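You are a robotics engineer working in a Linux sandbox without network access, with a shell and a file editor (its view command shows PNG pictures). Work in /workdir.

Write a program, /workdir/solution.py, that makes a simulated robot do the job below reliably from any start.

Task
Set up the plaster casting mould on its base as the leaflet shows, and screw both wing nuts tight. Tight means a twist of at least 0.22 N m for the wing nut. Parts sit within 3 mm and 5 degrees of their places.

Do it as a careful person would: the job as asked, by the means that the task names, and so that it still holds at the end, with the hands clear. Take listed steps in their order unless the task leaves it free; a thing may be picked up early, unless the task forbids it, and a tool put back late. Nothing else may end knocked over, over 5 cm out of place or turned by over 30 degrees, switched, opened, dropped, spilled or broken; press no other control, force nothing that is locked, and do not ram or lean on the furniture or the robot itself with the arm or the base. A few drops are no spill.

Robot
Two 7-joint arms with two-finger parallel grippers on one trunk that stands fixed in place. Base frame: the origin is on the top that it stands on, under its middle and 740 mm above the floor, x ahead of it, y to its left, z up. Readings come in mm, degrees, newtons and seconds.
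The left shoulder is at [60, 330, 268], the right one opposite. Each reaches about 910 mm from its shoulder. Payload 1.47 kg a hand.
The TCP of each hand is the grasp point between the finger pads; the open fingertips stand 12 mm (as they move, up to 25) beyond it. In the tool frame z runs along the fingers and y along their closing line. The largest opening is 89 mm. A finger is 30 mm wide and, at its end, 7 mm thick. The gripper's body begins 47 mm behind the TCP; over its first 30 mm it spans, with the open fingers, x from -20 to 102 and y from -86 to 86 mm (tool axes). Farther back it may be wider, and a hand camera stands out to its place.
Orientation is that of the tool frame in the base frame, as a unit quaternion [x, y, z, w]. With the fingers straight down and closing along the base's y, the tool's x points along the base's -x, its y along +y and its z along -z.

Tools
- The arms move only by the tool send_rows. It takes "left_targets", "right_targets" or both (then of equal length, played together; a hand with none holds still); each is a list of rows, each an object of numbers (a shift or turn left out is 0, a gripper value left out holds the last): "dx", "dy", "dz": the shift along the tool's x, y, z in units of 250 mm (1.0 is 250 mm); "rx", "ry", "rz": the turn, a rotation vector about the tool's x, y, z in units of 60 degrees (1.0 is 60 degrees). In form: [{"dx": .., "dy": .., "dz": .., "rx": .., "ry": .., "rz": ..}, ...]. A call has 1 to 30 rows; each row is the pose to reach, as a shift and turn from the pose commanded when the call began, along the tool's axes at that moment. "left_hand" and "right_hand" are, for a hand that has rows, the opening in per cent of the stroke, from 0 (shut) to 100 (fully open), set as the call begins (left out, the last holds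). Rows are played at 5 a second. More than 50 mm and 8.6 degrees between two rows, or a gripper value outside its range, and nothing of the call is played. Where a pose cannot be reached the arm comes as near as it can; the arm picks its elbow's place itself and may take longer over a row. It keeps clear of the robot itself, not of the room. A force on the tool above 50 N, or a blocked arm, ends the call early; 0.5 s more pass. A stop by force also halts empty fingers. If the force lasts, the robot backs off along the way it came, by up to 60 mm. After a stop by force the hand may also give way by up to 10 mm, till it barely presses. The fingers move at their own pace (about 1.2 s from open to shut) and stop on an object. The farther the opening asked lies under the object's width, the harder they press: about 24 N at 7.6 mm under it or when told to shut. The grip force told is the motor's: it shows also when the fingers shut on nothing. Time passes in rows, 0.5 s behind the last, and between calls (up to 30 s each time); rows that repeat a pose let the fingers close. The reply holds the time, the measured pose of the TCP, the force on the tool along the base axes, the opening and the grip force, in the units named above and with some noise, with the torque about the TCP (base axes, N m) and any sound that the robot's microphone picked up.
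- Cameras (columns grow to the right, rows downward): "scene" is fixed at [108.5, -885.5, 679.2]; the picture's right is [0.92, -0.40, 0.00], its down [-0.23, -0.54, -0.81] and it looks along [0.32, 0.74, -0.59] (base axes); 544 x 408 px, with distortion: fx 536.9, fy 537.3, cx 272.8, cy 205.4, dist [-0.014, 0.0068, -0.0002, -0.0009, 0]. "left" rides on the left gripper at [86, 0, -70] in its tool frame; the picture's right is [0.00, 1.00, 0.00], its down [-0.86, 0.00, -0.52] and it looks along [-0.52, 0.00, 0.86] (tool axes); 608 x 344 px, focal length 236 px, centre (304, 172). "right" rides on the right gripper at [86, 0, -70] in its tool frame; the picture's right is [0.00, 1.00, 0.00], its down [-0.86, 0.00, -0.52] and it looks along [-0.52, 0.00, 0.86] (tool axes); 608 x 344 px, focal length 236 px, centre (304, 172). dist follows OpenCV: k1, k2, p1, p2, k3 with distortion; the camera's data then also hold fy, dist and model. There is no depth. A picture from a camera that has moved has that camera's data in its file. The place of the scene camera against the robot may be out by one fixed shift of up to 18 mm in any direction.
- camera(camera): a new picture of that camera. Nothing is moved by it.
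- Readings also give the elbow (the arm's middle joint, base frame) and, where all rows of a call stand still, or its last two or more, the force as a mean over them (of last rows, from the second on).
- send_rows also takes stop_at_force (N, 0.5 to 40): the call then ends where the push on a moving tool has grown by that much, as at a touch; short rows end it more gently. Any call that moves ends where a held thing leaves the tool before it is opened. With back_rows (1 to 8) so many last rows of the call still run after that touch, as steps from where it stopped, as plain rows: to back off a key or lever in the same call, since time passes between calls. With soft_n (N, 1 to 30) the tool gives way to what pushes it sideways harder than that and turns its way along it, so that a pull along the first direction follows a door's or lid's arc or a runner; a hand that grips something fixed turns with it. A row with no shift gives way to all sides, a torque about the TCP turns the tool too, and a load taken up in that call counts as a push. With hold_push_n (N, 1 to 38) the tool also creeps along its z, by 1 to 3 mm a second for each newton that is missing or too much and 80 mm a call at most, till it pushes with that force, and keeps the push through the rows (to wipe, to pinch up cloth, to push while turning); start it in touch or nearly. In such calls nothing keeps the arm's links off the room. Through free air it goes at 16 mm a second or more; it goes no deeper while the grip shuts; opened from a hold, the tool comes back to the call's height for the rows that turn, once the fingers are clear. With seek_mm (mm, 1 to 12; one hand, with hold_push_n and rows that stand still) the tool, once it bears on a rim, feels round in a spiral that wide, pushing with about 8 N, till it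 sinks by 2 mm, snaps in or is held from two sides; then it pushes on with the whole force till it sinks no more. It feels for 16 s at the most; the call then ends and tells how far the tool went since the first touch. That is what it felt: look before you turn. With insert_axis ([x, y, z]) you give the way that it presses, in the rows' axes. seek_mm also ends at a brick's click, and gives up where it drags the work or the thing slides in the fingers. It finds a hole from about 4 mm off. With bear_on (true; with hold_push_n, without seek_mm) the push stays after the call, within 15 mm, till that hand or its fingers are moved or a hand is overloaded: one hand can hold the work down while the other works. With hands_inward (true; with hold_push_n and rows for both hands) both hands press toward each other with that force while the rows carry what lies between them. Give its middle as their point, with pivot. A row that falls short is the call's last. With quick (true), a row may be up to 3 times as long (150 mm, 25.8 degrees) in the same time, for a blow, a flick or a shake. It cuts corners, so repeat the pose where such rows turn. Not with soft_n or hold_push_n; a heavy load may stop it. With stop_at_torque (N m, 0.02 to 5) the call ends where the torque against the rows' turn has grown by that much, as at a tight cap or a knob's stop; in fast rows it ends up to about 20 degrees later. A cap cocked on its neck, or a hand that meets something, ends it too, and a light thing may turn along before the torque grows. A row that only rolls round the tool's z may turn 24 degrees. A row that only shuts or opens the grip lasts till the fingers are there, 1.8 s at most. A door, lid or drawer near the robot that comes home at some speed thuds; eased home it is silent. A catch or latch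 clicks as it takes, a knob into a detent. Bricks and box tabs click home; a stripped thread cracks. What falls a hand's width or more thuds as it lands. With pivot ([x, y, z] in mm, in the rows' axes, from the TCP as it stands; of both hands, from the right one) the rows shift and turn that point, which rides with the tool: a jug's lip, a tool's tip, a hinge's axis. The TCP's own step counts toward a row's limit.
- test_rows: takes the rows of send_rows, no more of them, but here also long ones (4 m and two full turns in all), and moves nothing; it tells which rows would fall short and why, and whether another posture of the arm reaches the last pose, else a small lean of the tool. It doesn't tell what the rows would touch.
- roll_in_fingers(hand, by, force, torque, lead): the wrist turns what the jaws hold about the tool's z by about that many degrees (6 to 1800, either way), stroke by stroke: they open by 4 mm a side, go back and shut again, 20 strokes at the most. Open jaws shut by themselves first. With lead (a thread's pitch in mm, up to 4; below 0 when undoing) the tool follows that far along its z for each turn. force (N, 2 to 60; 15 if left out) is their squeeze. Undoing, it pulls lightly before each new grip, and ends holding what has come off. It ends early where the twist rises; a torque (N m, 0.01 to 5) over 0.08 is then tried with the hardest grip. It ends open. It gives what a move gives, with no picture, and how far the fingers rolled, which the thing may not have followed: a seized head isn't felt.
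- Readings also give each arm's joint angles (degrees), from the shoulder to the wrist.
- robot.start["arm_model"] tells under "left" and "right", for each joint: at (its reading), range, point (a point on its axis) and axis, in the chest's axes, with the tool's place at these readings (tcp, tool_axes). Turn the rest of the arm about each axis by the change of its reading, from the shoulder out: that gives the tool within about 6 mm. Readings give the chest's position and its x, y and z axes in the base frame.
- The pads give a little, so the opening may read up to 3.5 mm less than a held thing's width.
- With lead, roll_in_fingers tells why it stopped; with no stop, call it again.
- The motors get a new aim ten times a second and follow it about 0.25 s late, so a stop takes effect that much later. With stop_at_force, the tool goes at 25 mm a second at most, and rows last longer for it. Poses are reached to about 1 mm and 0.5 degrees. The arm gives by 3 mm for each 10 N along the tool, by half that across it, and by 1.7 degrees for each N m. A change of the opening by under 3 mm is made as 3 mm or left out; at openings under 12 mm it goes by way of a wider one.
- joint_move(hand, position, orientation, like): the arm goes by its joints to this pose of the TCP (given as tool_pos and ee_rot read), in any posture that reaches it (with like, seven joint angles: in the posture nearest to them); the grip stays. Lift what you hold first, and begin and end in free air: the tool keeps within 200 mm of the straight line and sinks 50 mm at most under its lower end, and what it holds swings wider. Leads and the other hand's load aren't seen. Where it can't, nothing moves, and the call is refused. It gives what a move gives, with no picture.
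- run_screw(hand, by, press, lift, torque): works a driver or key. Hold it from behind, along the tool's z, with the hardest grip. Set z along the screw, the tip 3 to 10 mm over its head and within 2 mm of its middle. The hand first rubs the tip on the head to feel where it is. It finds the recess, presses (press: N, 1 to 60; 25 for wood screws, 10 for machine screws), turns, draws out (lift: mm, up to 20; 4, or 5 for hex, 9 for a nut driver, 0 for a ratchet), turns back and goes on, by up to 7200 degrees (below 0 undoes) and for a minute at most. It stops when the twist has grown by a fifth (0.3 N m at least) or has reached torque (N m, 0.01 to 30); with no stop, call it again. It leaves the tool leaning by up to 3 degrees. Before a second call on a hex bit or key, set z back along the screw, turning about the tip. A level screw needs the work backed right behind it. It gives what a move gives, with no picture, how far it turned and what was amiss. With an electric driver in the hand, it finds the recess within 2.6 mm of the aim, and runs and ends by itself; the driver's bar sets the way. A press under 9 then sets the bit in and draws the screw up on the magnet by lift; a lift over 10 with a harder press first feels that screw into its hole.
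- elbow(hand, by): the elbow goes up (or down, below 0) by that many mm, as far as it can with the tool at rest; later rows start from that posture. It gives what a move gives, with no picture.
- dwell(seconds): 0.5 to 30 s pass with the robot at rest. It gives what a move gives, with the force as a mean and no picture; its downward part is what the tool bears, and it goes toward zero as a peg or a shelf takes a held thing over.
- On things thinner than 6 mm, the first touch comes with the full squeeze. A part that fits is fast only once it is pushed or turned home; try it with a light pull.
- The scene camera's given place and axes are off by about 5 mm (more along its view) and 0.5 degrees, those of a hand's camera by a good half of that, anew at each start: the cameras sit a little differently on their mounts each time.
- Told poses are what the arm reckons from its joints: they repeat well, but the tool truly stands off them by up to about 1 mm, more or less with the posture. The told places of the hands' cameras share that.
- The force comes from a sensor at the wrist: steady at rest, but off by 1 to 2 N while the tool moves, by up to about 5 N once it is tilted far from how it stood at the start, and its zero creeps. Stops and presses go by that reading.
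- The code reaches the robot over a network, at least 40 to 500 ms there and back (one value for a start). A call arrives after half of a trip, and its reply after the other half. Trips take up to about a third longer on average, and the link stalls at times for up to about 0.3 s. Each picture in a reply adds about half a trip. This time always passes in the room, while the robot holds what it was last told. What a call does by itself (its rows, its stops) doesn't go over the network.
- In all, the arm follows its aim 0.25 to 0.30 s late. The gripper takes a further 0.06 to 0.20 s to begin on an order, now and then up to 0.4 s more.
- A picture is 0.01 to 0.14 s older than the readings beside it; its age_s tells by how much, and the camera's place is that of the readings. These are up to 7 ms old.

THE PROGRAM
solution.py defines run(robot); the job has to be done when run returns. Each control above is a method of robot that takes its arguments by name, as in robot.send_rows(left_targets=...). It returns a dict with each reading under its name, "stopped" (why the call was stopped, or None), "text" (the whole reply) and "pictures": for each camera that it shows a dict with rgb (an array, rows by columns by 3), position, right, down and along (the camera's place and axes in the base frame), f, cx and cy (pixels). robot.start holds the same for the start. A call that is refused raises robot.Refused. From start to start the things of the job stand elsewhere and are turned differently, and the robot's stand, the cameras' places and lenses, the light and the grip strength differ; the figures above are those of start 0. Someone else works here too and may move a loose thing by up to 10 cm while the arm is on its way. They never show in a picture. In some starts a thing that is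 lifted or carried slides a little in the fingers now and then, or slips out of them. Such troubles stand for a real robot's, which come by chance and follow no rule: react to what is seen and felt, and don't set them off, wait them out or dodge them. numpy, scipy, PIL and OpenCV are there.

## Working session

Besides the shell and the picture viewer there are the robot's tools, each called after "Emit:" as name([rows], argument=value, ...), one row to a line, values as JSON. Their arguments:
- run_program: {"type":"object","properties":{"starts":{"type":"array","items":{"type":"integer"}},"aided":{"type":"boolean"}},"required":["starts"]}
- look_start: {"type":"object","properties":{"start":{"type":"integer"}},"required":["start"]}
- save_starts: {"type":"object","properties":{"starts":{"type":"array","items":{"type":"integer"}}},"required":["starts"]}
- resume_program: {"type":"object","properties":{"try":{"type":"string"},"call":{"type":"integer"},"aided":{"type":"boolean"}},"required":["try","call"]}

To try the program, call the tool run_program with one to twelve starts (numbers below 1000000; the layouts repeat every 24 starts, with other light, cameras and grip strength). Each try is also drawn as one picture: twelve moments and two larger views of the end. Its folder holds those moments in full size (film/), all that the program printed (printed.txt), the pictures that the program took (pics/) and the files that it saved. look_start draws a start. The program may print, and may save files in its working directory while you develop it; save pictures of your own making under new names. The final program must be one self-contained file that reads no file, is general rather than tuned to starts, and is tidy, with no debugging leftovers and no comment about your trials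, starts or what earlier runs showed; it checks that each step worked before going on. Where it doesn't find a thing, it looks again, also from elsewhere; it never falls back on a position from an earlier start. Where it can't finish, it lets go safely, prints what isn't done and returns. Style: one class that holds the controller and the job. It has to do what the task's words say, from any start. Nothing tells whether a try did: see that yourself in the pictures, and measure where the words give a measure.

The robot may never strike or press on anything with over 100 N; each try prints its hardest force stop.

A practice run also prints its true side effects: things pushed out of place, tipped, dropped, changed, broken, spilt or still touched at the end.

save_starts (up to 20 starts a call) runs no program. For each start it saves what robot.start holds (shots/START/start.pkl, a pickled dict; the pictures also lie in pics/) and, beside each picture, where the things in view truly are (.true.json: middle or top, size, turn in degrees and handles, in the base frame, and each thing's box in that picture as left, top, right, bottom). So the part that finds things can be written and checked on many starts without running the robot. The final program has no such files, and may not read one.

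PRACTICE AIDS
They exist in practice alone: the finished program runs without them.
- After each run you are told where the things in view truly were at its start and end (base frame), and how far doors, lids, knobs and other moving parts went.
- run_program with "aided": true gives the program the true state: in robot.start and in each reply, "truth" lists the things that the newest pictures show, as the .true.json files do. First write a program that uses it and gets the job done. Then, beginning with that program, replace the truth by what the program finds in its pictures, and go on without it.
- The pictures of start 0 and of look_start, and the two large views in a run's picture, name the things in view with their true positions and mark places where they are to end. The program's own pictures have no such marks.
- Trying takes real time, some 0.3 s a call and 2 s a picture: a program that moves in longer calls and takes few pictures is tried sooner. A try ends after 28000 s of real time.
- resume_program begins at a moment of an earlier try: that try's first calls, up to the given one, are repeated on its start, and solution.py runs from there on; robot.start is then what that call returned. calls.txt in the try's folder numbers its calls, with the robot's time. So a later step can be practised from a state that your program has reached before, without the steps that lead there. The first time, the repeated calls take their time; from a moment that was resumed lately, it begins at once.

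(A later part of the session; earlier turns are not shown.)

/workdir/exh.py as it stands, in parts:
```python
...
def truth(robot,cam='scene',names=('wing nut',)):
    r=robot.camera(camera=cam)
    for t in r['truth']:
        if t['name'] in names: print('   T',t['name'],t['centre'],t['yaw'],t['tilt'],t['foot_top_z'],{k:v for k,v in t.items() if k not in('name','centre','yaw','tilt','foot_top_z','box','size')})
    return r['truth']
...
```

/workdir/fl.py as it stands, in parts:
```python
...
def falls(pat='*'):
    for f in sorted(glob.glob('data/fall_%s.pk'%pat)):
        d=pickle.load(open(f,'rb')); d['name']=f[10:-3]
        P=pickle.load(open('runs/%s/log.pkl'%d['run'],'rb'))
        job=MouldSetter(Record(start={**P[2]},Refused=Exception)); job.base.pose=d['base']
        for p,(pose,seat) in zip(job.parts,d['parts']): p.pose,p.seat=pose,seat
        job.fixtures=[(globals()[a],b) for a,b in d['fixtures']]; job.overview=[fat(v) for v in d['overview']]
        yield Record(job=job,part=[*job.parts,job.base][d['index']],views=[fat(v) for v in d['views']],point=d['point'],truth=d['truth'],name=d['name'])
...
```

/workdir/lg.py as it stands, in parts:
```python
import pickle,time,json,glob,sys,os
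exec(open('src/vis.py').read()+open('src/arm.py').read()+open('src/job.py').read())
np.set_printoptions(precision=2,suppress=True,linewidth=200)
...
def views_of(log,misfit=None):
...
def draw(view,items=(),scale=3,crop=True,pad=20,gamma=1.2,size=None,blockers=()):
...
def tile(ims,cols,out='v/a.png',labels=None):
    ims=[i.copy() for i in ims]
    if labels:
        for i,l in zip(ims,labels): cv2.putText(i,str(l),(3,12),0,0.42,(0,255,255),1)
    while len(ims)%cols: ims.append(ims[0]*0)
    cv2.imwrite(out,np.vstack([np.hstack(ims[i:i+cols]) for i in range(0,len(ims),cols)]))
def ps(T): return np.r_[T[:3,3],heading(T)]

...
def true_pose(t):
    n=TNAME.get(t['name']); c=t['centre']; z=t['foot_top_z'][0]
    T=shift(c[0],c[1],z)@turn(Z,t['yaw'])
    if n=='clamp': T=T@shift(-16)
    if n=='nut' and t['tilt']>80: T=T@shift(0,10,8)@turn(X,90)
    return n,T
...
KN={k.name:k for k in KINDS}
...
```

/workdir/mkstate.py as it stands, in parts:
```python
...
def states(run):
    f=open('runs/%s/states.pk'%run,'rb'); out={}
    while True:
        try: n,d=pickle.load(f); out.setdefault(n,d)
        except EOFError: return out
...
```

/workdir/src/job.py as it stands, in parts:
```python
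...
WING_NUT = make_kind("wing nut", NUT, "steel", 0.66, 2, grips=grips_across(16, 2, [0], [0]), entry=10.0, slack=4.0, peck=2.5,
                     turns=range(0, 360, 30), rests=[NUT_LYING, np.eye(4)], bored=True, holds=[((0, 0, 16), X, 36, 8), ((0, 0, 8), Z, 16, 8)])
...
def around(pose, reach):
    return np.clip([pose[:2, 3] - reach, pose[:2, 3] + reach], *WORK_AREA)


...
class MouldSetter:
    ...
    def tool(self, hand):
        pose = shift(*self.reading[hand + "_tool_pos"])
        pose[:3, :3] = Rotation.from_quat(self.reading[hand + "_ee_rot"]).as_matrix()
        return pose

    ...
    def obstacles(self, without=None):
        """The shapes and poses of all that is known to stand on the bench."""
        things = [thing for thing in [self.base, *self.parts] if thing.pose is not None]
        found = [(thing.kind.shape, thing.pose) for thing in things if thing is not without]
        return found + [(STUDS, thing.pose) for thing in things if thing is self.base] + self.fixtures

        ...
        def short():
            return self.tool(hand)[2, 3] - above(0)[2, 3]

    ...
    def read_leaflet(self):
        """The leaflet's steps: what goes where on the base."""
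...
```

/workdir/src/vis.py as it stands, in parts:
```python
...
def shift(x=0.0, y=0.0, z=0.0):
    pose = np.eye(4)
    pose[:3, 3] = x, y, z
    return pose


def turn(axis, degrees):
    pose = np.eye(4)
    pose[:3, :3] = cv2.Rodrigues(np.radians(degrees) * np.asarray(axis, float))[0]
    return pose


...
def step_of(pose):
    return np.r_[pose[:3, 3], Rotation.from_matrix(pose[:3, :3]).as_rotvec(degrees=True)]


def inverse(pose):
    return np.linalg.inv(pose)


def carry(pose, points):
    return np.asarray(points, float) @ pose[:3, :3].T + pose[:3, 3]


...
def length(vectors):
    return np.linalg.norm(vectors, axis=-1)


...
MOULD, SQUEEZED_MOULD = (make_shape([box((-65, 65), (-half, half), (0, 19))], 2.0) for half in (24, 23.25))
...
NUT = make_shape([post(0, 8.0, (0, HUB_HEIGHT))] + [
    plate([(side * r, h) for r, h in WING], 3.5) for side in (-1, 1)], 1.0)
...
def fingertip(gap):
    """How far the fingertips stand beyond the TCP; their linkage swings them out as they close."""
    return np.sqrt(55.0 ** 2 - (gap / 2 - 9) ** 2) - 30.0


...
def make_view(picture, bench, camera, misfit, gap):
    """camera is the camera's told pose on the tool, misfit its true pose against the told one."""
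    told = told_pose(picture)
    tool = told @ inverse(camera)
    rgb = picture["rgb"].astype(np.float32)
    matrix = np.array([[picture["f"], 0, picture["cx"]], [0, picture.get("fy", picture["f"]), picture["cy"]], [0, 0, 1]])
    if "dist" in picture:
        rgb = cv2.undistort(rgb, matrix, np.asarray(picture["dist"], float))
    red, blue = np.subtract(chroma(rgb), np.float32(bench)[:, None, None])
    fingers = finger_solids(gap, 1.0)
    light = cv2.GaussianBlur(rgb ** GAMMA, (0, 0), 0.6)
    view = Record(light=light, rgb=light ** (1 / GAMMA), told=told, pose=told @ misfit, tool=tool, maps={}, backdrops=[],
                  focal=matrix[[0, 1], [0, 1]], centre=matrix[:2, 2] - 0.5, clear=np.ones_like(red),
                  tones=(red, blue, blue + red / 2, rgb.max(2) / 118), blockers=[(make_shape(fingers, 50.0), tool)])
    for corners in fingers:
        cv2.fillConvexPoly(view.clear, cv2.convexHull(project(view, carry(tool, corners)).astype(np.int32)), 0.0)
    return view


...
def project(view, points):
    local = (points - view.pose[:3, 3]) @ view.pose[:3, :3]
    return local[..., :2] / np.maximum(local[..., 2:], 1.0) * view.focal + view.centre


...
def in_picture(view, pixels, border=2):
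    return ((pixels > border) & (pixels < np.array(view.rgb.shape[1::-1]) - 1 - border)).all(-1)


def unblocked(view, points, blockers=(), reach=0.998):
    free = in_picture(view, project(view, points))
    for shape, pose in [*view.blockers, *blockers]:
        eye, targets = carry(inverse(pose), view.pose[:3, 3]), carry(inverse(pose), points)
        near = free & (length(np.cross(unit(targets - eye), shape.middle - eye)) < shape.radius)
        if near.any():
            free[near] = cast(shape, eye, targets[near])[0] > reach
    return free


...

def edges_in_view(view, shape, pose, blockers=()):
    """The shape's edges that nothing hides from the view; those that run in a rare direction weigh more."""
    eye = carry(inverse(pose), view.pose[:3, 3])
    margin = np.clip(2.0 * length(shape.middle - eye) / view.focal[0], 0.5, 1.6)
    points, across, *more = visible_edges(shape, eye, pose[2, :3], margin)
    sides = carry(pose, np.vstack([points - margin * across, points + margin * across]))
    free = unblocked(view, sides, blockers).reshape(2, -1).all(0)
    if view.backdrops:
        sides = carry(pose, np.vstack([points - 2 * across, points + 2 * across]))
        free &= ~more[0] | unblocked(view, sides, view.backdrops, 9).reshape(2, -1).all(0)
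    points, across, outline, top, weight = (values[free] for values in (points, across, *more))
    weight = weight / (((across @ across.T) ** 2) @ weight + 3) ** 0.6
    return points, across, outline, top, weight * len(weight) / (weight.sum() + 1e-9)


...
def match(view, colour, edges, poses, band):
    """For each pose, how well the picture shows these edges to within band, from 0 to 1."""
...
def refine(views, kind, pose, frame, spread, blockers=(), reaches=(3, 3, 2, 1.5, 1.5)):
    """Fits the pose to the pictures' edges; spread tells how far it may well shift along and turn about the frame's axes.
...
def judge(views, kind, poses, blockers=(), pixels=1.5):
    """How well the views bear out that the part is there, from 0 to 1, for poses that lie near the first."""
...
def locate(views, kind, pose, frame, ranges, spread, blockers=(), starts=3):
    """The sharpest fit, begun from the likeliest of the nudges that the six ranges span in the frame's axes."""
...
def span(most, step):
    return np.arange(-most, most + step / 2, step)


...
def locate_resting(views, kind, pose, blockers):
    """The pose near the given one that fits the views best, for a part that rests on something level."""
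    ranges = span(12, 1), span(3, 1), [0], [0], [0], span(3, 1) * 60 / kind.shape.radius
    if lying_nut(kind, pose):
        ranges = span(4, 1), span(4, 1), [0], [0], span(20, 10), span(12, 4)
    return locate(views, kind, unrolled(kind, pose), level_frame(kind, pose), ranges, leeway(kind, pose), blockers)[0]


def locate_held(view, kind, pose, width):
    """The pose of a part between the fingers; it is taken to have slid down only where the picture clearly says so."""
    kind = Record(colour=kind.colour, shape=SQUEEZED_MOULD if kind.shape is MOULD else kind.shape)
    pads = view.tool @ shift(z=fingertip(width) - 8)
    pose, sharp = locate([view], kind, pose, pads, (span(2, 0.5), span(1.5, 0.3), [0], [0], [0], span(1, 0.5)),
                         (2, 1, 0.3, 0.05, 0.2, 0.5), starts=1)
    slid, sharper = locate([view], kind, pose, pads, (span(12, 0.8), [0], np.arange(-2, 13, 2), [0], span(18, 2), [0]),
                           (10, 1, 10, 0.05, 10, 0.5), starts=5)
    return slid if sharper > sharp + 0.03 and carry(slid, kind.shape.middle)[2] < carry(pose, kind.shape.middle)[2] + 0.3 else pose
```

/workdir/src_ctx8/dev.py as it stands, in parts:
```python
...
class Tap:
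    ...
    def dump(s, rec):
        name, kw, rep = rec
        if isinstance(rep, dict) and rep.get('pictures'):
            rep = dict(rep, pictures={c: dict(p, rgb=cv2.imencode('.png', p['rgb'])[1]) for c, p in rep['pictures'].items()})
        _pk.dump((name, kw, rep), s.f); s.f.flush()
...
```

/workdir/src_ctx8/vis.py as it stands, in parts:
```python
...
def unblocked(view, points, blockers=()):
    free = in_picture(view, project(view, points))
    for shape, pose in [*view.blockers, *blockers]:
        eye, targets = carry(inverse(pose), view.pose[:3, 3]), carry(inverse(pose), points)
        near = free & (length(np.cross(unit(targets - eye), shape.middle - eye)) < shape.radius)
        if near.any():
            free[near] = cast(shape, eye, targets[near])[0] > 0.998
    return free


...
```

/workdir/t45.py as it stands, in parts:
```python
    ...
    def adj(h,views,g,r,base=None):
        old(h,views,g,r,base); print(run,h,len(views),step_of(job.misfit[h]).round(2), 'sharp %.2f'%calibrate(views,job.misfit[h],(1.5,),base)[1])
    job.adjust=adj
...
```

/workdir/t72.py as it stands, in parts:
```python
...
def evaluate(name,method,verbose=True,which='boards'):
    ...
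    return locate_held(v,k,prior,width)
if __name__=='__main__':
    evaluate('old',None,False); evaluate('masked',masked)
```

```bash
cd /workdir && export OMP_NUM_THREADS=1 OPENBLAS_NUM_THREADS=1; cat > t73.py <<'E'
from t72 import *
def make(margin,mode,verbose=False):
    def m(view,k,pose,width,r):
        back=[(KN[n].shape,p) for n,p in r.others if KN[n].colour==k.colour]
        low=view.tool[2,3]<190
        if mode=='low' and low: view.backdrops=back
        kind = Record(colour=k.colour, shape=SQUEEZED_MOULD if k.shape is MOULD else k.shape)
        pads = view.tool @ shift(z=fingertip(width) - 8)
        pose, sharp = locate([view], kind, pose, pads, (span(2, 0.5), span(1.5, 0.3), [0], [0], [0], span(1, 0.5)),(2, 1, 0.3, 0.05, 0.2, 0.5), starts=1)
        slid, sharper = locate([view], kind, pose, pads, (span(12, 0.8), [0], np.arange(-2, 13, 2), [0], span(18, 2), [0]),(10, 1, 10, 0.05, 10, 0.5), starts=5)
        gain=sharper-sharp; down=carry(slid, kind.shape.middle)[2] < carry(pose, kind.shape.middle)[2] + 0.3
        g2=gain
        if mode=='veto':
            view.backdrops=back
            g2=np.subtract(*[refine([view],kind,p,pads,(.01,)*6,reaches=(1.5,))[1] for p in (slid,pose)])
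        if verbose and down and gain>0.02 and r.truth:
            es=[length(((carry(p,k.shape.middle)-r.truth['centre'])@p[:3,:3])[[0,2]])+abs(np.degrees(np.arccos(p[2,2]))-r.truth['tilt']) for p in (pose,slid)]
            print('   ',view.n,k.name[:3],'low' if low else 'top','gain %.2f %.2f'%(gain,g2),'sharp %.2f'%sharp,'err %.1f -> %.1f'%tuple(es),step_of(inverse(pads)@slid@inverse(pose)@pads)[[0,2,4]].round(1))
        return slid if min(gain,g2)>margin and down else pose
    return m
if __name__=='__main__':
    for a in sys.argv[1:]:
        mode,margin,*vb=a.split(':'); evaluate(a,make(float(margin),mode,bool(vb)),False)
E
(timeout 560 python t73.py low:0.03 plain:0.06 veto:0.06 > /tmp/a.txt &); timeout 560 python t73.py veto:0.03:v; sleep 100; cat /tmp/a.txt
```

```text
    85 lon top gain 0.02 0.03 sharp 0.50 err 1.5 -> 1.3 [-0.3  0.1  0.1]
    125 lon top gain 0.03 0.03 sharp 0.57 err 1.4 -> 1.4 [-0.1  0.1 -0.2]
    149 end low gain 0.08 0.08 sharp 0.40 err 0.7 -> 0.7 [-0.   0.1  0.3]
    167 end top gain 0.06 0.07 sharp 0.49 err 1.3 -> 2.1 [-0.5  1.3  0. ]
    169 end low gain 0.07 -0.02 sharp 0.44 err 1.3 -> 3.6 [ 1.1 -0.4  1.5]
    148 end low gain 0.09 0.02 sharp 0.47 err 1.0 -> 2.8 [ 1.2 -0.1  1.7]
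    166 end top gain 0.06 0.07 sharp 0.59 err 1.1 -> 0.8 [0.  0.1 0.3]
    168 end low gain 0.11 0.01 sharp 0.44 err 1.1 -> 4.2 [0.9 0.4 1.7]
    92 lon low gain 0.02 0.03 sharp 0.55 err 0.8 -> 0.9 [-0.2 -0.1  0. ]
    131 lon top gain 0.07 0.08 sharp 0.50 err 1.0 -> 1.4 [-0.2  0.4 -0.6]
    154 end low gain 0.13 0.19 sharp 0.43 err 0.6 -> 2.0 [0.  0.  0.9]
    173 end top gain 0.11 0.11 sharp 0.48 err 0.9 -> 1.9 [0.3 0.2 0.6]
    175 end low gain 0.11 0.03 sharp 0.49 err 1.5 -> 4.6 [1.  0.4 1.7]
    116 lon top gain 0.16 0.18 sharp 0.24 err 7.3 -> 4.9 [-1.4  7.  -2.6]
    170 end top gain 0.06 0.07 sharp 0.50 err 0.4 -> 1.6 [-0.2  1.   0.5]
    86 lon low gain 0.05 0.06 sharp 0.48 err 1.4 -> 1.6 [-0.7  1.1 -0.7]
    103 lon top gain 0.03 0.01 sharp 0.55 err 1.0 -> 1.0 [-0.1  0.2 -0.2]
    105 lon low gain 0.03 0.03 sharp 0.48 err 1.1 -> 1.4 [-0.3  0.7 -0.5]
    150 end low gain 0.16 0.03 sharp 0.33 err 0.9 -> 3.4 [0.5 0.7 1.3]
    155 end low gain 0.11 0.02 sharp 0.40 err 2.8 -> 2.8 [0.3 0.1 0.6]
    160 end low gain 0.14 0.26 sharp 0.36 err 2.8 -> 3.8 [-0.6  0.6  1.8]
    181 end low gain 0.06 -0.07 sharp 0.40 err 0.6 -> 3.4 [1.  0.4 1.8]
    107 lon top gain 0.06 0.06 sharp 0.53 err 1.2 -> 1.3 [-0.  -0.  -0.2]
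    109 lon low gain 0.05 0.07 sharp 0.54 err 1.0 -> 1.5 [-0.2  0.7 -0.5]
    150 end top gain 0.05 0.09 sharp 0.50 err 0.8 -> 2.3 [-0.4  1.3  0.5]
    152 end low gain 0.06 0.02 sharp 0.48 err 2.5 -> 2.3 [ 0.9 -0.2  1.3]
    171 end top gain 0.10 0.12 sharp 0.47 err 1.2 -> 3.9 [-0.2  1.7  0.9]
    173 end low gain 0.12 0.26 sharp 0.31 err 3.5 -> 3.6 [-0.2 -0.6  1.7]
    112 lon top gain 0.11 0.09 sharp 0.40 err 0.8 -> 1.3 [-0.2  0.1 -0.8]
    178 end low gain 0.03 -0.06 sharp 0.48 err 0.4 -> 6.6 [1.4 1.4 3.1]
    191 end low gain 0.09 0.01 sharp 0.33 err 5.8 -> 3.5 [3.1 0.1 4.4]
    211 end low gain 0.04 -0.02 sharp 0.43 err 1.0 -> 6.5 [2.4 0.2 3.6]
    216 end low gain 0.12 0.25 sharp 0.30 err 6.3 -> 3.4 [-0.3 -0.4  2.2]
    86 lon low gain 0.03 -0.01 sharp 0.53 err 0.6 -> 0.7 [-0.  -0.1  0.1]
    149 lon top gain 0.14 0.15 sharp 0.36 err 4.2 -> 1.3 [-0.8  2.8  0.3]
    174 end low gain 0.26 0.24 sharp 0.34 err 0.5 -> 1.8 [ 0.3 -0.4  1.1]
    193 end top gain 0.16 0.17 sharp 0.44 err 5.3 -> 1.0 [1.3 0.8 2.6]
    105 lon low gain 0.02 -0.02 sharp 0.51 err 1.2 -> 1.1 [ 0.3 -0.2  0.1]
    148 end low gain 0.11 0.22 sharp 0.46 err 0.9 -> 2.3 [-0.4  0.3  1.2]
    166 end top gain 0.02 0.02 sharp 0.60 err 0.6 -> 1.4 [-0.2  0.7  0.2]
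    168 end low gain 0.08 0.00 sharp 0.48 err 0.8 -> 2.4 [0.8 0.  1.3]
    91 lon top gain 0.05 0.06 sharp 0.51 err 1.1 -> 3.4 [-0.6  0.9 -1.4]
    159 lon top gain 0.05 0.06 sharp 0.37 err 5.1 -> 8.7 [-2.1  0.7 -3.9]
    161 lon low gain 0.05 0.08 sharp 0.37 err 7.7 -> 1.6 [0.8 2.4 3.9]
    204 lon top gain 0.25 0.25 sharp 0.31 err 5.2 -> 2.9 [-0.2  3.3 -0.2]
    232 end low gain 0.07 0.01 sharp 0.51 err 0.8 -> 0.8 [0.2 0.1 0.4]
    252 end top gain 0.09 0.08 sharp 0.50 err 0.1 -> 1.7 [-0.1  0.8  0.5]
    259 end low gain 0.18 0.07 sharp 0.28 err 5.4 -> 0.9 [-0.4  1.4  2.8]
    104 lon low gain 0.28 0.29 sharp 0.24 err 5.3 -> 0.5 [-1.7  3.8 -0.9]
    154 lon top gain 0.21 0.22 sharp 0.23 err 6.7 -> 2.7 [-2.1  4.8 -1.4]
    156 lon low gain 0.14 0.13 sharp 0.43 err 2.7 -> 1.8 [0.4 0.7 1.7]
    207 end top gain 0.08 0.08 sharp 0.54 err 0.9 -> 0.8 [0.1 0.1 0.3]
    209 end low gain 0.04 -0.05 sharp 0.49 err 1.4 -> 6.5 [1.4 1.7 3.2]
    214 end low gain 0.17 0.02 sharp 0.47 err 3.5 -> 1.4 [1.3 0.1 1.9]
    90 lon top gain 0.05 0.04 sharp 0.57 err 2.3 -> 2.5 [ 0.1 -0.2  0. ]
    92 lon top gain 0.35 0.38 sharp 0.24 err 10.8 -> 1.1 [-1.3 10.8 -0.4]
    97 lon low gain 0.03 0.03 sharp 0.59 err 2.4 -> 2.1 [-0.1  0.5 -0.3]
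    116 lon top gain 0.05 0.05 sharp 0.56 err 1.0 -> 1.1 [-0.  -0.  -0.1]
    118 lon low gain 0.05 0.06 sharp 0.51 err 1.9 -> 1.6 [-0.5  0.8 -0.5]
    139 lon top gain 0.06 0.07 sharp 0.57 err 1.6 -> 1.8 [-0.3  0.8 -0.8]
    149 lon low gain 0.11 0.13 sharp 0.44 err 3.2 -> 1.0 [-0.2  2.7  0.2]
    171 end top gain 0.12 0.16 sharp 0.43 err 5.6 -> 0.8 [-1.1  1.5  2.7]
    194 end low gain 0.12 0.24 sharp 0.40 err 1.0 -> 2.3 [-0.3  0.   1.3]
    199 end low gain 0.10 0.09 sharp 0.46 err 1.9 -> 1.8 [ 0.2 -0.3  0.4]
    204 end low gain 0.09 0.16 sharp 0.45 err 4.3 -> 4.0 [-0.5  0.7  1.3]
    94 lon top gain 0.03 0.04 sharp 0.50 err 0.7 -> 6.9 [0.2 3.9 2.4]
    96 lon low gain 0.04 0.05 sharp 0.47 err 0.3 -> 1.9 [-0.7  1.2 -0.7]
    163 end top gain 0.10 0.11 sharp 0.50 err 0.3 -> 2.0 [0.3 0.5 0.8]
    165 end low gain 0.06 0.25 sharp 0.42 err 7.2 -> 5.8 [ 1.3 -2.7  5. ]
    173 end low gain 0.22 0.24 sharp 0.35 err 4.5 -> 1.8 [-1.3  2.5  0. ]
    196 end low gain 0.23 0.22 sharp 0.31 err 1.2 -> 5.0 [0.4 0.8 2.5]
    151 lon top gain 0.24 0.26 sharp 0.20 err 5.9 -> 7.3 [-1.6  3.1 -3.8]
    169 lon low gain 0.17 0.19 sharp 0.24 err 7.7 -> 6.6 [-2.4  3.7 -4.1]
    175 lon low gain 0.10 0.11 sharp 0.39 err 4.8 -> 3.2 [-0.5  1.7 -0.3]
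    181 lon low gain 0.11 0.11 sharp 0.39 err 3.5 -> 3.4 [-0.1 -0.1 -0.7]
    189 lon low gain 0.03 0.00 sharp 0.47 err 3.7 -> 3.4 [-0.   0.1 -0.2]
    239 lon top gain 0.04 0.04 sharp 0.49 err 0.7 -> 0.8 [-0.1  0.2 -0.2]
    264 end low gain 0.12 0.02 sharp 0.33 err 0.4 -> 3.4 [0.1 1.3 1.2]
    269 end low gain 0.13 0.02 sharp 0.33 err 0.5 -> 2.4 [0.7 0.5 1.4]
    274 end low gain 0.16 0.05 sharp 0.34 err 0.9 -> 2.4 [1.  0.4 1.8]
    295 end top gain 0.21 0.14 sharp 0.31 err 4.6 -> 0.6 [1.2 0.8 2.5]
    297 end low gain 0.04 -0.06 sharp 0.43 err 1.0 -> 6.4 [2.  0.5 3.1]
    111 lon top gain 0.26 0.28 sharp 0.25 err 6.6 -> 0.9 [-2.3  5.7  0.3]
    137 lon top gain 0.03 0.00 sharp 0.56 err 0.8 -> 0.8 [-0.1  0.1 -0.1]
    161 end top gain 0.09 0.12 sharp 0.48 err 0.5 -> 0.9 [0.1 0.4 0.6]
    163 end low gain 0.03 -0.03 sharp 0.46 err 1.1 -> 6.6 [1.5 1.7 3.4]
    176 end low gain 0.15 0.02 sharp 0.35 err 5.3 -> 1.4 [ 2.6 -1.7  2.5]
    180 end low gain 0.14 0.05 sharp 0.36 err 4.4 -> 1.5 [ 2.5 -1.5  2.5]
    184 end low gain 0.10 0.01 sharp 0.41 err 0.5 -> 1.2 [ 0.4 -0.1  0.5]
    192 end low gain 0.10 0.22 sharp 0.42 err 2.1 -> 2.9 [ 0.1 -0.6  0.7]
    227 end top gain 0.07 0.07 sharp 0.54 err 1.5 -> 1.1 [0.1 0.1 0.4]
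veto:0.03:v first 77 [0.85 0.76 0.83 0.86] bad 5
veto:0.03:v second 77 [0.86 0.83 1.06 0.77] bad 7
veto:0.03:v later 42 [1.29 0.61 1.3  1.18] bad 13
low:0.03 first 77 [0.85 0.76 0.83 0.86] bad 5
low:0.03 second 77 [0.82 0.83 1.05 0.64] bad 6
low:0.03 later 42 [1.31 0.59 1.25 1.47] bad 16
plain:0.06 first 77 [0.78 0.76 0.86 0.69] bad 5
plain:0.06 second 77 [0.8  0.83 1.11 0.95] bad 9
plain:0.06 later 42 [1.14 0.6  1.32 1.05] bad 12
veto:0.06 first 77 [0.78 0.76 0.86 0.69] bad 5
veto:0.06 second 77 [0.75 0.84 0.99 0.82] bad 6
veto:0.06 later 42 [1.36 0.62 1.24 1.56] bad 20
```

```bash
cd /workdir && export OMP_NUM_THREADS=1 OPENBLAS_NUM_THREADS=1; sed -i "s/evaluate(a,make(float(margin),mode,bool(vb)),False)/evaluate(a,make(float(margin),mode,'v' in vb),False,'rest' if 'r' in vb else 'boards')/; s/if verbose and down and gain>0.02 and r.truth:/if verbose and down and gain>0.02 and r.truth and apart(k.shape,pose,slid)>1.5:/" t73.py; (timeout 560 python t73.py plain:0.115 plain:0.115:r plain:0.06:r > /tmp/a.txt &); timeout 560 python t73.py plain:0.03:v:r | cut -c1-100; sleep 60; cat /tmp/a.txt
```

```text
    245 win low gain 0.04 0.04 sharp 0.37 err 0.7 -> 2.3 [-0.7  1.1  1. ]
    94 pin low gain 0.33 0.33 sharp 0.33 err 5.0 -> 2.5 [-0.6  2.6  0. ]
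    68 pin top gain 0.30 0.30 sharp 0.35 err 4.3 -> 1.8 [-0.4  2.5 -0.1]
    210 cla top gain 0.46 0.46 sharp 0.22 err 10.0 -> 0.8 [-1.5  6.3  2.8]
    234 cla top gain 0.46 0.46 sharp 0.15 err 9.5 -> 1.8 [-2.   4.6 -2.2]
    285 cla top gain 0.32 0.32 sharp 0.30 err 4.4 -> 0.9 [-1.6  1.5  1.8]
    323 cla top gain 0.23 0.23 sharp 0.21 err 6.7 -> 1.0 [-2.5  3.1 -2.6]
    412 win low gain 0.04 0.04 sharp 0.39 err 0.6 -> 4.4 [-1.8  2.3  1.6]
    46 blu top gain 0.35 0.35 sharp 0.29 err 2.7 -> 0.6 [-0.3  2.1  0. ]
    74 pin top gain 0.26 0.26 sharp 0.41 err 6.0 -> 1.2 [-1.2  4.7  0. ]
    72 pin low gain 0.30 0.30 sharp 0.41 err 4.9 -> 1.7 [-0.8  3.4  0.3]
    224 cla top gain 0.28 0.28 sharp 0.28 err 7.0 -> 1.5 [-2.7  3.5 -2.9]
    245 cla top gain 0.36 0.36 sharp 0.20 err 6.4 -> 0.5 [ 2.1  3.7 -2.1]
    74 pin low gain 0.27 0.27 sharp 0.36 err 5.7 -> 0.9 [-1.2  5.2 -0.2]
    74 pin low gain 0.14 0.14 sharp 0.34 err 7.4 -> 2.1 [-1.6  6.5 -0. ]
    105 pin low gain 0.33 0.33 sharp 0.33 err 6.3 -> 1.1 [-1.5  5.9 -0.1]
    129 pin top gain 0.27 0.27 sharp 0.37 err 5.0 -> 1.1 [-0.9  3.8  0.1]
plain:0.03:v:r first 78 [0.72 0.7  0.81 0.3 ] bad 1
plain:0.03:v:r second 77 [0.8  0.7  0.64 0.37] bad 1
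plain:0.03:v:r later 36 [0.75 0.6  1.1  0.23] bad 0
plain:0.115 first 77 [0.8  0.76 0.76 0.65] bad 4
plain:0.115 second 77 [0.78 0.84 1.04 0.72] bad 6
plain:0.115 later 42 [1.07 0.59 1.65 1.03] bad 12
plain:0.115:r first 78 [0.72 0.7  0.79 0.28] bad 1
plain:0.115:r second 77 [0.77 0.7  0.54 0.27] bad 0
plain:0.115:r later 36 [0.75 0.6  1.09 0.22] bad 0
plain:0.06:r first 78 [0.72 0.7  0.79 0.3 ] bad 1
plain:0.06:r second 77 [0.77 0.7  0.55 0.27] bad 0
plain:0.06:r later 36 [0.75 0.6  1.1  0.23] bad 0
```

```bash
cd /workdir && cp src_ctx8/vis.py /tmp/v8.py && python - <<'E'
v=open('src/vis.py').read()
v=v.replace('''    if view.backdrops:
        sides = carry(pose, np.vstack([points - 2 * across, points + 2 * across]))
        free &= ~more[0] | unblocked(view, sides, view.backdrops, 9).reshape(2, -1).all(0)
''','')
v=v.replace("blockers=(), reach=0.998):","blockers=()):").replace("targets[near])[0] > reach","targets[near])[0] > 0.998").replace("maps={}, backdrops=[],","maps={},")
v=v.replace("sharper > sharp + 0.03","sharper > sharp + 0.11")
open('src/vis.py','w').write(v)
E
diff /tmp/v8.py src/vis.py | grep '^>' ; rm data/held_028* data/held_031*; cat mk3.py fl.py mkstate.py
```

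```text
> def all_equations(views, kind, pose, blockers, reach):
> def refine(views, kind, pose, frame, spread, blockers=(), reaches=(3, 3, 2, 1.5, 1.5)):
>         errors, weights, sharp, by_part, _ = all_equations(views, kind, pose, blockers, reach)
>     return slid if sharper > sharp + 0.11 and carry(slid, kind.shape.middle)[2] < carry(pose, kind.shape.middle)[2] + 0.3 else pose
"""dump the fallen searches of runs"""
from lg import *
import io,contextlib
def thin(v):
    d=dict(vars(v)); d.pop('maps'); d.pop('light'); d['rgb']=np.float16(d['rgb']); d['tones']=[np.float16(t) for t in d['tones']]; d['clear']=np.uint8(d['clear']); return d
class Stop(Exception): pass
for run in sys.argv[1:]:
    ns={}; exec(open('runs/%s/solution.py'%run).read(),ns); rows=[]; seen=Counter()
    names={id(v):k for k,v in ns.items() if k.isupper() and isinstance(v,Record)}
    class J(ns['MouldSetter']):
        def picture(s,h):
            v=super().picture(h); v.truth=s.robot.truth; v.n=s.robot.n; return v
        def look_around(s,point,turned=0):
            V=super().look_around(point,turned); f=sys._getframe(1)
            if f.f_code.co_name=='search':
                part=f.f_locals['part']; T=[t for v in V for t in v.truth or [] if part.kind.name.split()[0] in t['name'] and part.kind.name.split()[-1] in t['name']]
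                key=str(sorted({tuple(t['centre']) for t in T})); seen[key]+=1
                if seen[key]>3: raise Stop
                if seen[key]==1 and V:
                    d=dict(run=run,n=V[0].n,views=[thin(v) for v in V],point=np.array(point),index=[i for i,p in enumerate([*s.parts,s.base]) if p is part][0],base=s.base.pose,
                        parts=[(p.pose,p.seat) for p in s.parts],fixtures=[(names[id(a)],b) for a,b in s.fixtures],truth=list({tuple(t['centre']):t for t in T}.values()),overview=[thin(v) for v in s.overview])
                    pickle.dump(d,open('data/fall_%s_%03d.pk'%(run,d['n']),'wb')); print(run,d['n'],part.kind.name,flush=True,file=sys.stderr)
            return V
    j=J(Fake(load(run)))
    try:
        with contextlib.redirect_stdout(io.StringIO()): j.do_job()
    except Exception as e: print(run,repr(e)[:80])
from lg import *
def falls(pat='*'):
    for f in sorted(glob.glob('data/fall_%s.pk'%pat)):
        d=pickle.load(open(f,'rb')); d['name']=f[10:-3]
        P=pickle.load(open('runs/%s/log.pkl'%d['run'],'rb'))
        job=MouldSetter(Record(start={**P[2]},Refused=Exception)); job.base.pose=d['base']
        for p,(pose,seat) in zip(job.parts,d['parts']): p.pose,p.seat=pose,seat
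        job.fixtures=[(globals()[a],b) for a,b in d['fixtures']]; job.overview=[fat(v) for v in d['overview']]
        yield Record(job=job,part=[*job.parts,job.base][d['index']],views=[fat(v) for v in d['views']],point=d['point'],truth=d['truth'],name=d['name'])
def centre(kind,pose):
    c=carry(pose,kind.shape.corners); return carry(pose,kind.shape.middle),c[:,2].min(),c[:,2].max()
def report(r,pose,score):
    if pose is None: return 'none'
    c,lo,hi=centre(r.part.kind,pose); t=min(r.truth,key=lambda t:length(c-t['centre']))
    return 'err %.1f score %.2f tilt %.0f (true %s tilt %d z %s)'%(length(c-t['centre']),score,np.degrees(np.arccos(np.clip(pose[2,2],-1,1))),np.array(t['centre']),t['tilt'],t['foot_top_z'])
if __name__=='__main__':
    ims=[]
    for r in falls(sys.argv[1] if len(sys.argv)>1 else '*'):
        t0=time.time(); sc=[]; r.job.note=lambda w,p,poses,scores: sc.append(np.sort(scores)[::-1][:4])
        pose,score=r.job.find(r.part,r.views,around(shift(*r.point),170),True)
        print(r.name,r.part.kind.name,len(r.views),report(r,pose,score),sc[0],'%.0fs'%(time.time()-t0),flush=True)
        if pose is not None: ims+=[draw(v,[(r.part.kind.shape,pose)],size=(260,170),pad=15) for v in (r.views*2)[:6]]
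    tile(ims,6,out=sys.argv[2] if len(sys.argv)>2 else 'v/a.png')
"""mkstate.py RUN N: state saved at call N of that run, for resume_program; no N lists them"""
from lg import *
def states(run):
    f=open('runs/%s/states.pk'%run,'rb'); out={}
    while True:
        try: n,d=pickle.load(f); out.setdefault(n,d)
        except EOFError: return out
def restore(run,N,log=None):
    d=states(run)[N]; job,V=views_of(log or load(run),d['misfit'])
    for p,(p.pose,p.seat,p.lost) in zip([job.base,*job.parts],d['parts']): pass
    job.misfit,job.bench,job.parked=d['misfit'],d['bench'],d['parked']; job.fixtures=[(globals()[a],b) for a,b in d['fixtures']]; job.overview=V[:6]
    job.steps=job.read_leaflet() if job.base.pose is not None else []
    return job,V
if __name__=='__main__':
    run=sys.argv[1]
    if len(sys.argv)<3: print(list(states(run))); sys.exit()
    from t48 import short
    N=int(sys.argv[2]); log=short('runs/'+run,60); job,V=restore(run,N,log)
    pickle.dump(dict(states(run)[N],start=log[0][2],overview=[{k:v for k,v in vars(v).items() if k!='maps'} for v in job.overview]),open('data/state_%s_%d.pk'%(run,N),'wb'))
```

```bash
cd /workdir && export OMP_NUM_THREADS=1 OPENBLAS_NUM_THREADS=1; cat > mk5.py <<'E'
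"""mk5.py RUN [most]: dump the searches of a dev run (needs states.pk)"""
from mkstate import *
import re
def thin(v):
    d=dict(vars(v)); d.pop('maps'); d.pop('light'); d['rgb']=np.float16(d['rgb']); d['tones']=[np.float16(t) for t in d['tones']]; d['clear']=np.uint8(d['clear']); return d
run=sys.argv[1]; most=int(sys.argv[2]) if len(sys.argv)>2 else 4
L=open('runs/%s/log.txt'%run).read().split('\n'); S=states(run); ev=[]; prev=0
for a,b in zip(L,L[1:]):
    m=re.match(r'\s*#(\d+) ',a)
    if not m: continue
    n=int(m.group(1))
    if ' FIND ' in a and not b.startswith('#%d    follow'%n) and n-prev>3: ev.append((prev,n,re.match(r'#\d+ FIND ([a-z ]+) ',a).group(1).strip()))
    prev=n
ev=ev[:most]
if ev:
    from t48 import short
    log=short('runs/'+run,ev[-1][1]+60); job,V=views_of(log,S[max(S)]['misfit'])
    for a,n,name in ev:
        d=S[max(k for k in S if k<n)]; W=[v for v in V if a<v.n<=n][-6:]
        idx=[i for i,(p,q) in enumerate(zip([job.base,*job.parts],d['parts'])) if p.kind.name==name and q[0] is None]
        if not idx or not W: continue
        T=[t for v in W for t in v.truth or [] if name.split()[0] in t['name'] and name.split()[-1] in t['name']]
        eyes=np.array([v.pose[:3,3] for v in W]); dirs=np.array([(v.pose@turn(X,8))[:3,2] for v in W]); P=eyes+dirs*((20-eyes[:,2])/dirs[:,2])[:,None]
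        survey=P.std(0).max()>30
        pickle.dump(dict(run=run,n=n,views=[thin(v) for v in W],point=None if survey else P.mean(0),index=idx[0]-1,base=d['parts'][0][0],parts=[q[:2] for q in d['parts'][1:]],lost=d['parts'][idx[0]][2],
            fixtures=d['fixtures'],truth=list({tuple(t['centre']):t for t in T}.values()),overview=[thin(v) for v in V[:6]]),open('data/fall_%s_%03d.pk'%(run,n),'wb'))
        print(run,n,name,len(W),'survey' if survey else P.mean(0).round())
E
for a in "033_start126 12" "033_start110 2" "033_start114 2" "033_start112 4" "033_start116 2" "033_start111 3"; do timeout 200 python mk5.py $a; done
```

```text
033_start126 89 pink mould 6 [214. -77.  20.]
033_start126 521 wing nut 6 [ 262. -207.   20.]
033_start126 543 wing nut 6 [ 265. -207.   20.]
033_start126 558 wing nut 6 survey
033_start126 566 wing nut 4 [ 567. -159.   20.]
033_start126 578 wing nut 6 [ 265. -208.   20.]
033_start126 592 wing nut 6 survey
033_start126 598 wing nut 3 [ 556. -153.   20.]
033_start126 619 wing nut 4 [ 563. -151.   20.]
033_start126 634 wing nut 6 survey
033_start126 646 wing nut 6 [ 268. -207.   20.]
033_start126 654 wing nut 4 [ 563. -151.   20.]
033_start110 112 long board 6 [ 294. -253.   20.]
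033_start110 127 long board 6 survey
033_start114 111 long board 6 [ 208. -113.   20.]
033_start114 126 long board 6 survey
033_start112 61 blue mould 6 [228. -85.  20.]
033_start112 192 end board 6 [ 280. -304.   20.]
033_start112 234 end board 6 [ 158. -118.   20.]
033_start116 258 clamp 6 [ 235. -429.   20.]
033_start116 281 clamp 6 [ 222. -443.   20.]
033_start111 306 clamp 5 [ 102. -149.   20.]
033_start111 391 wing nut 6 [181.  44.  20.]
```

```bash
cd /workdir && export OMP_NUM_THREADS=1 OPENBLAS_NUM_THREADS=1; python - <<'E'
s=open('fl.py').read()
s=s.replace("        yield Record(job","        [*job.parts,job.base][d['index']].lost=d.get('lost'); job.steps=job.read_leaflet()\n        yield Record(job")
s=s.replace("around(shift(*r.point),170)","WORK_AREA if r.point is None else around(shift(*r.point),170)")
s=s.replace("t=min(r.truth,key=lambda t:length(c-t['centre']))","t=min(r.truth or [dict(centre=[0,0,0],tilt=0,foot_top_z=0)],key=lambda t:length(c-t['centre']))")
open('fl.py','w').write(s)
E
cat > t74.py <<'E'
from fl import *
ims=[];lab=[]
for pat in ('033_start126_521','033_start126_543','033_start126_578','033_start126_646'):
  for r in falls(pat):
    t=min(r.truth,key=lambda t:t['centre'][2]); _,T=true_pose(t); others=r.job.obstacles(r.part)
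    p=locate_resting(r.views,WING_NUT,T,others)
    print(r.name,t['centre'],t['yaw'],ps(p),'%.2f'%judge(r.views,WING_NUT,[p],others)[0],[round(judge([v],WING_NUT,[p],others)[0],2) for v in r.views],[len(edges_in_view(v,NUT,p,others)[0]) for v in r.views])
    for v in r.views:
        q=project(v,carry(p,NUT.middle)).astype(int); im=draw(v,[(NUT,p)],crop=False,scale=5); im=np.pad(im,((110,110),(110,110),(0,0)))
        ims.append(im[q[1]*5:q[1]*5+220,q[0]*5:q[0]*5+220] if in_picture(v,q) else np.zeros((220,220,3),np.uint8))
tile(ims,6)
E
timeout 300 python t74.py
```

```text
033_start126_521 [273.0, -199.0, 8.0] 131.0 [ 265.48 -206.47    2.03  132.72] 0.60 [np.float64(0.7), np.float64(0.6), np.float64(0.62), np.float64(0.55), np.float64(0.52), np.float64(0.44)] [117, 140, 120, 128, 130, 138]
033_start126_543 [273.0, -198.0, 7.0] 132.0 [ 265.2  -206.52    2.96  132.25] 0.51 [np.float64(0.45), np.float64(0.4), np.float64(0.55), np.float64(0.59), np.float64(0.58), np.float64(0.29)] [117, 158, 134, 134, 115, 138]
033_start126_578 [273.0, -198.0, 7.0] 132.0 [ 264.82 -206.24    3.    129.81] 0.53 [np.float64(0.47), np.float64(0.41), np.float64(0.6), np.float64(0.66), np.float64(0.49), np.float64(0.37)] [104, 136, 157, 159, 151, 136]
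033_start126_646 [273.0, -198.0, 7.0] 132.0 [ 266.63 -206.6     2.97  134.54] 0.54 [np.float64(0.41), np.float64(0.49), np.float64(0.62), np.float64(0.66), np.float64(0.43), np.float64(0.44)] [104, 125, 128, 125, 138, 132]
```

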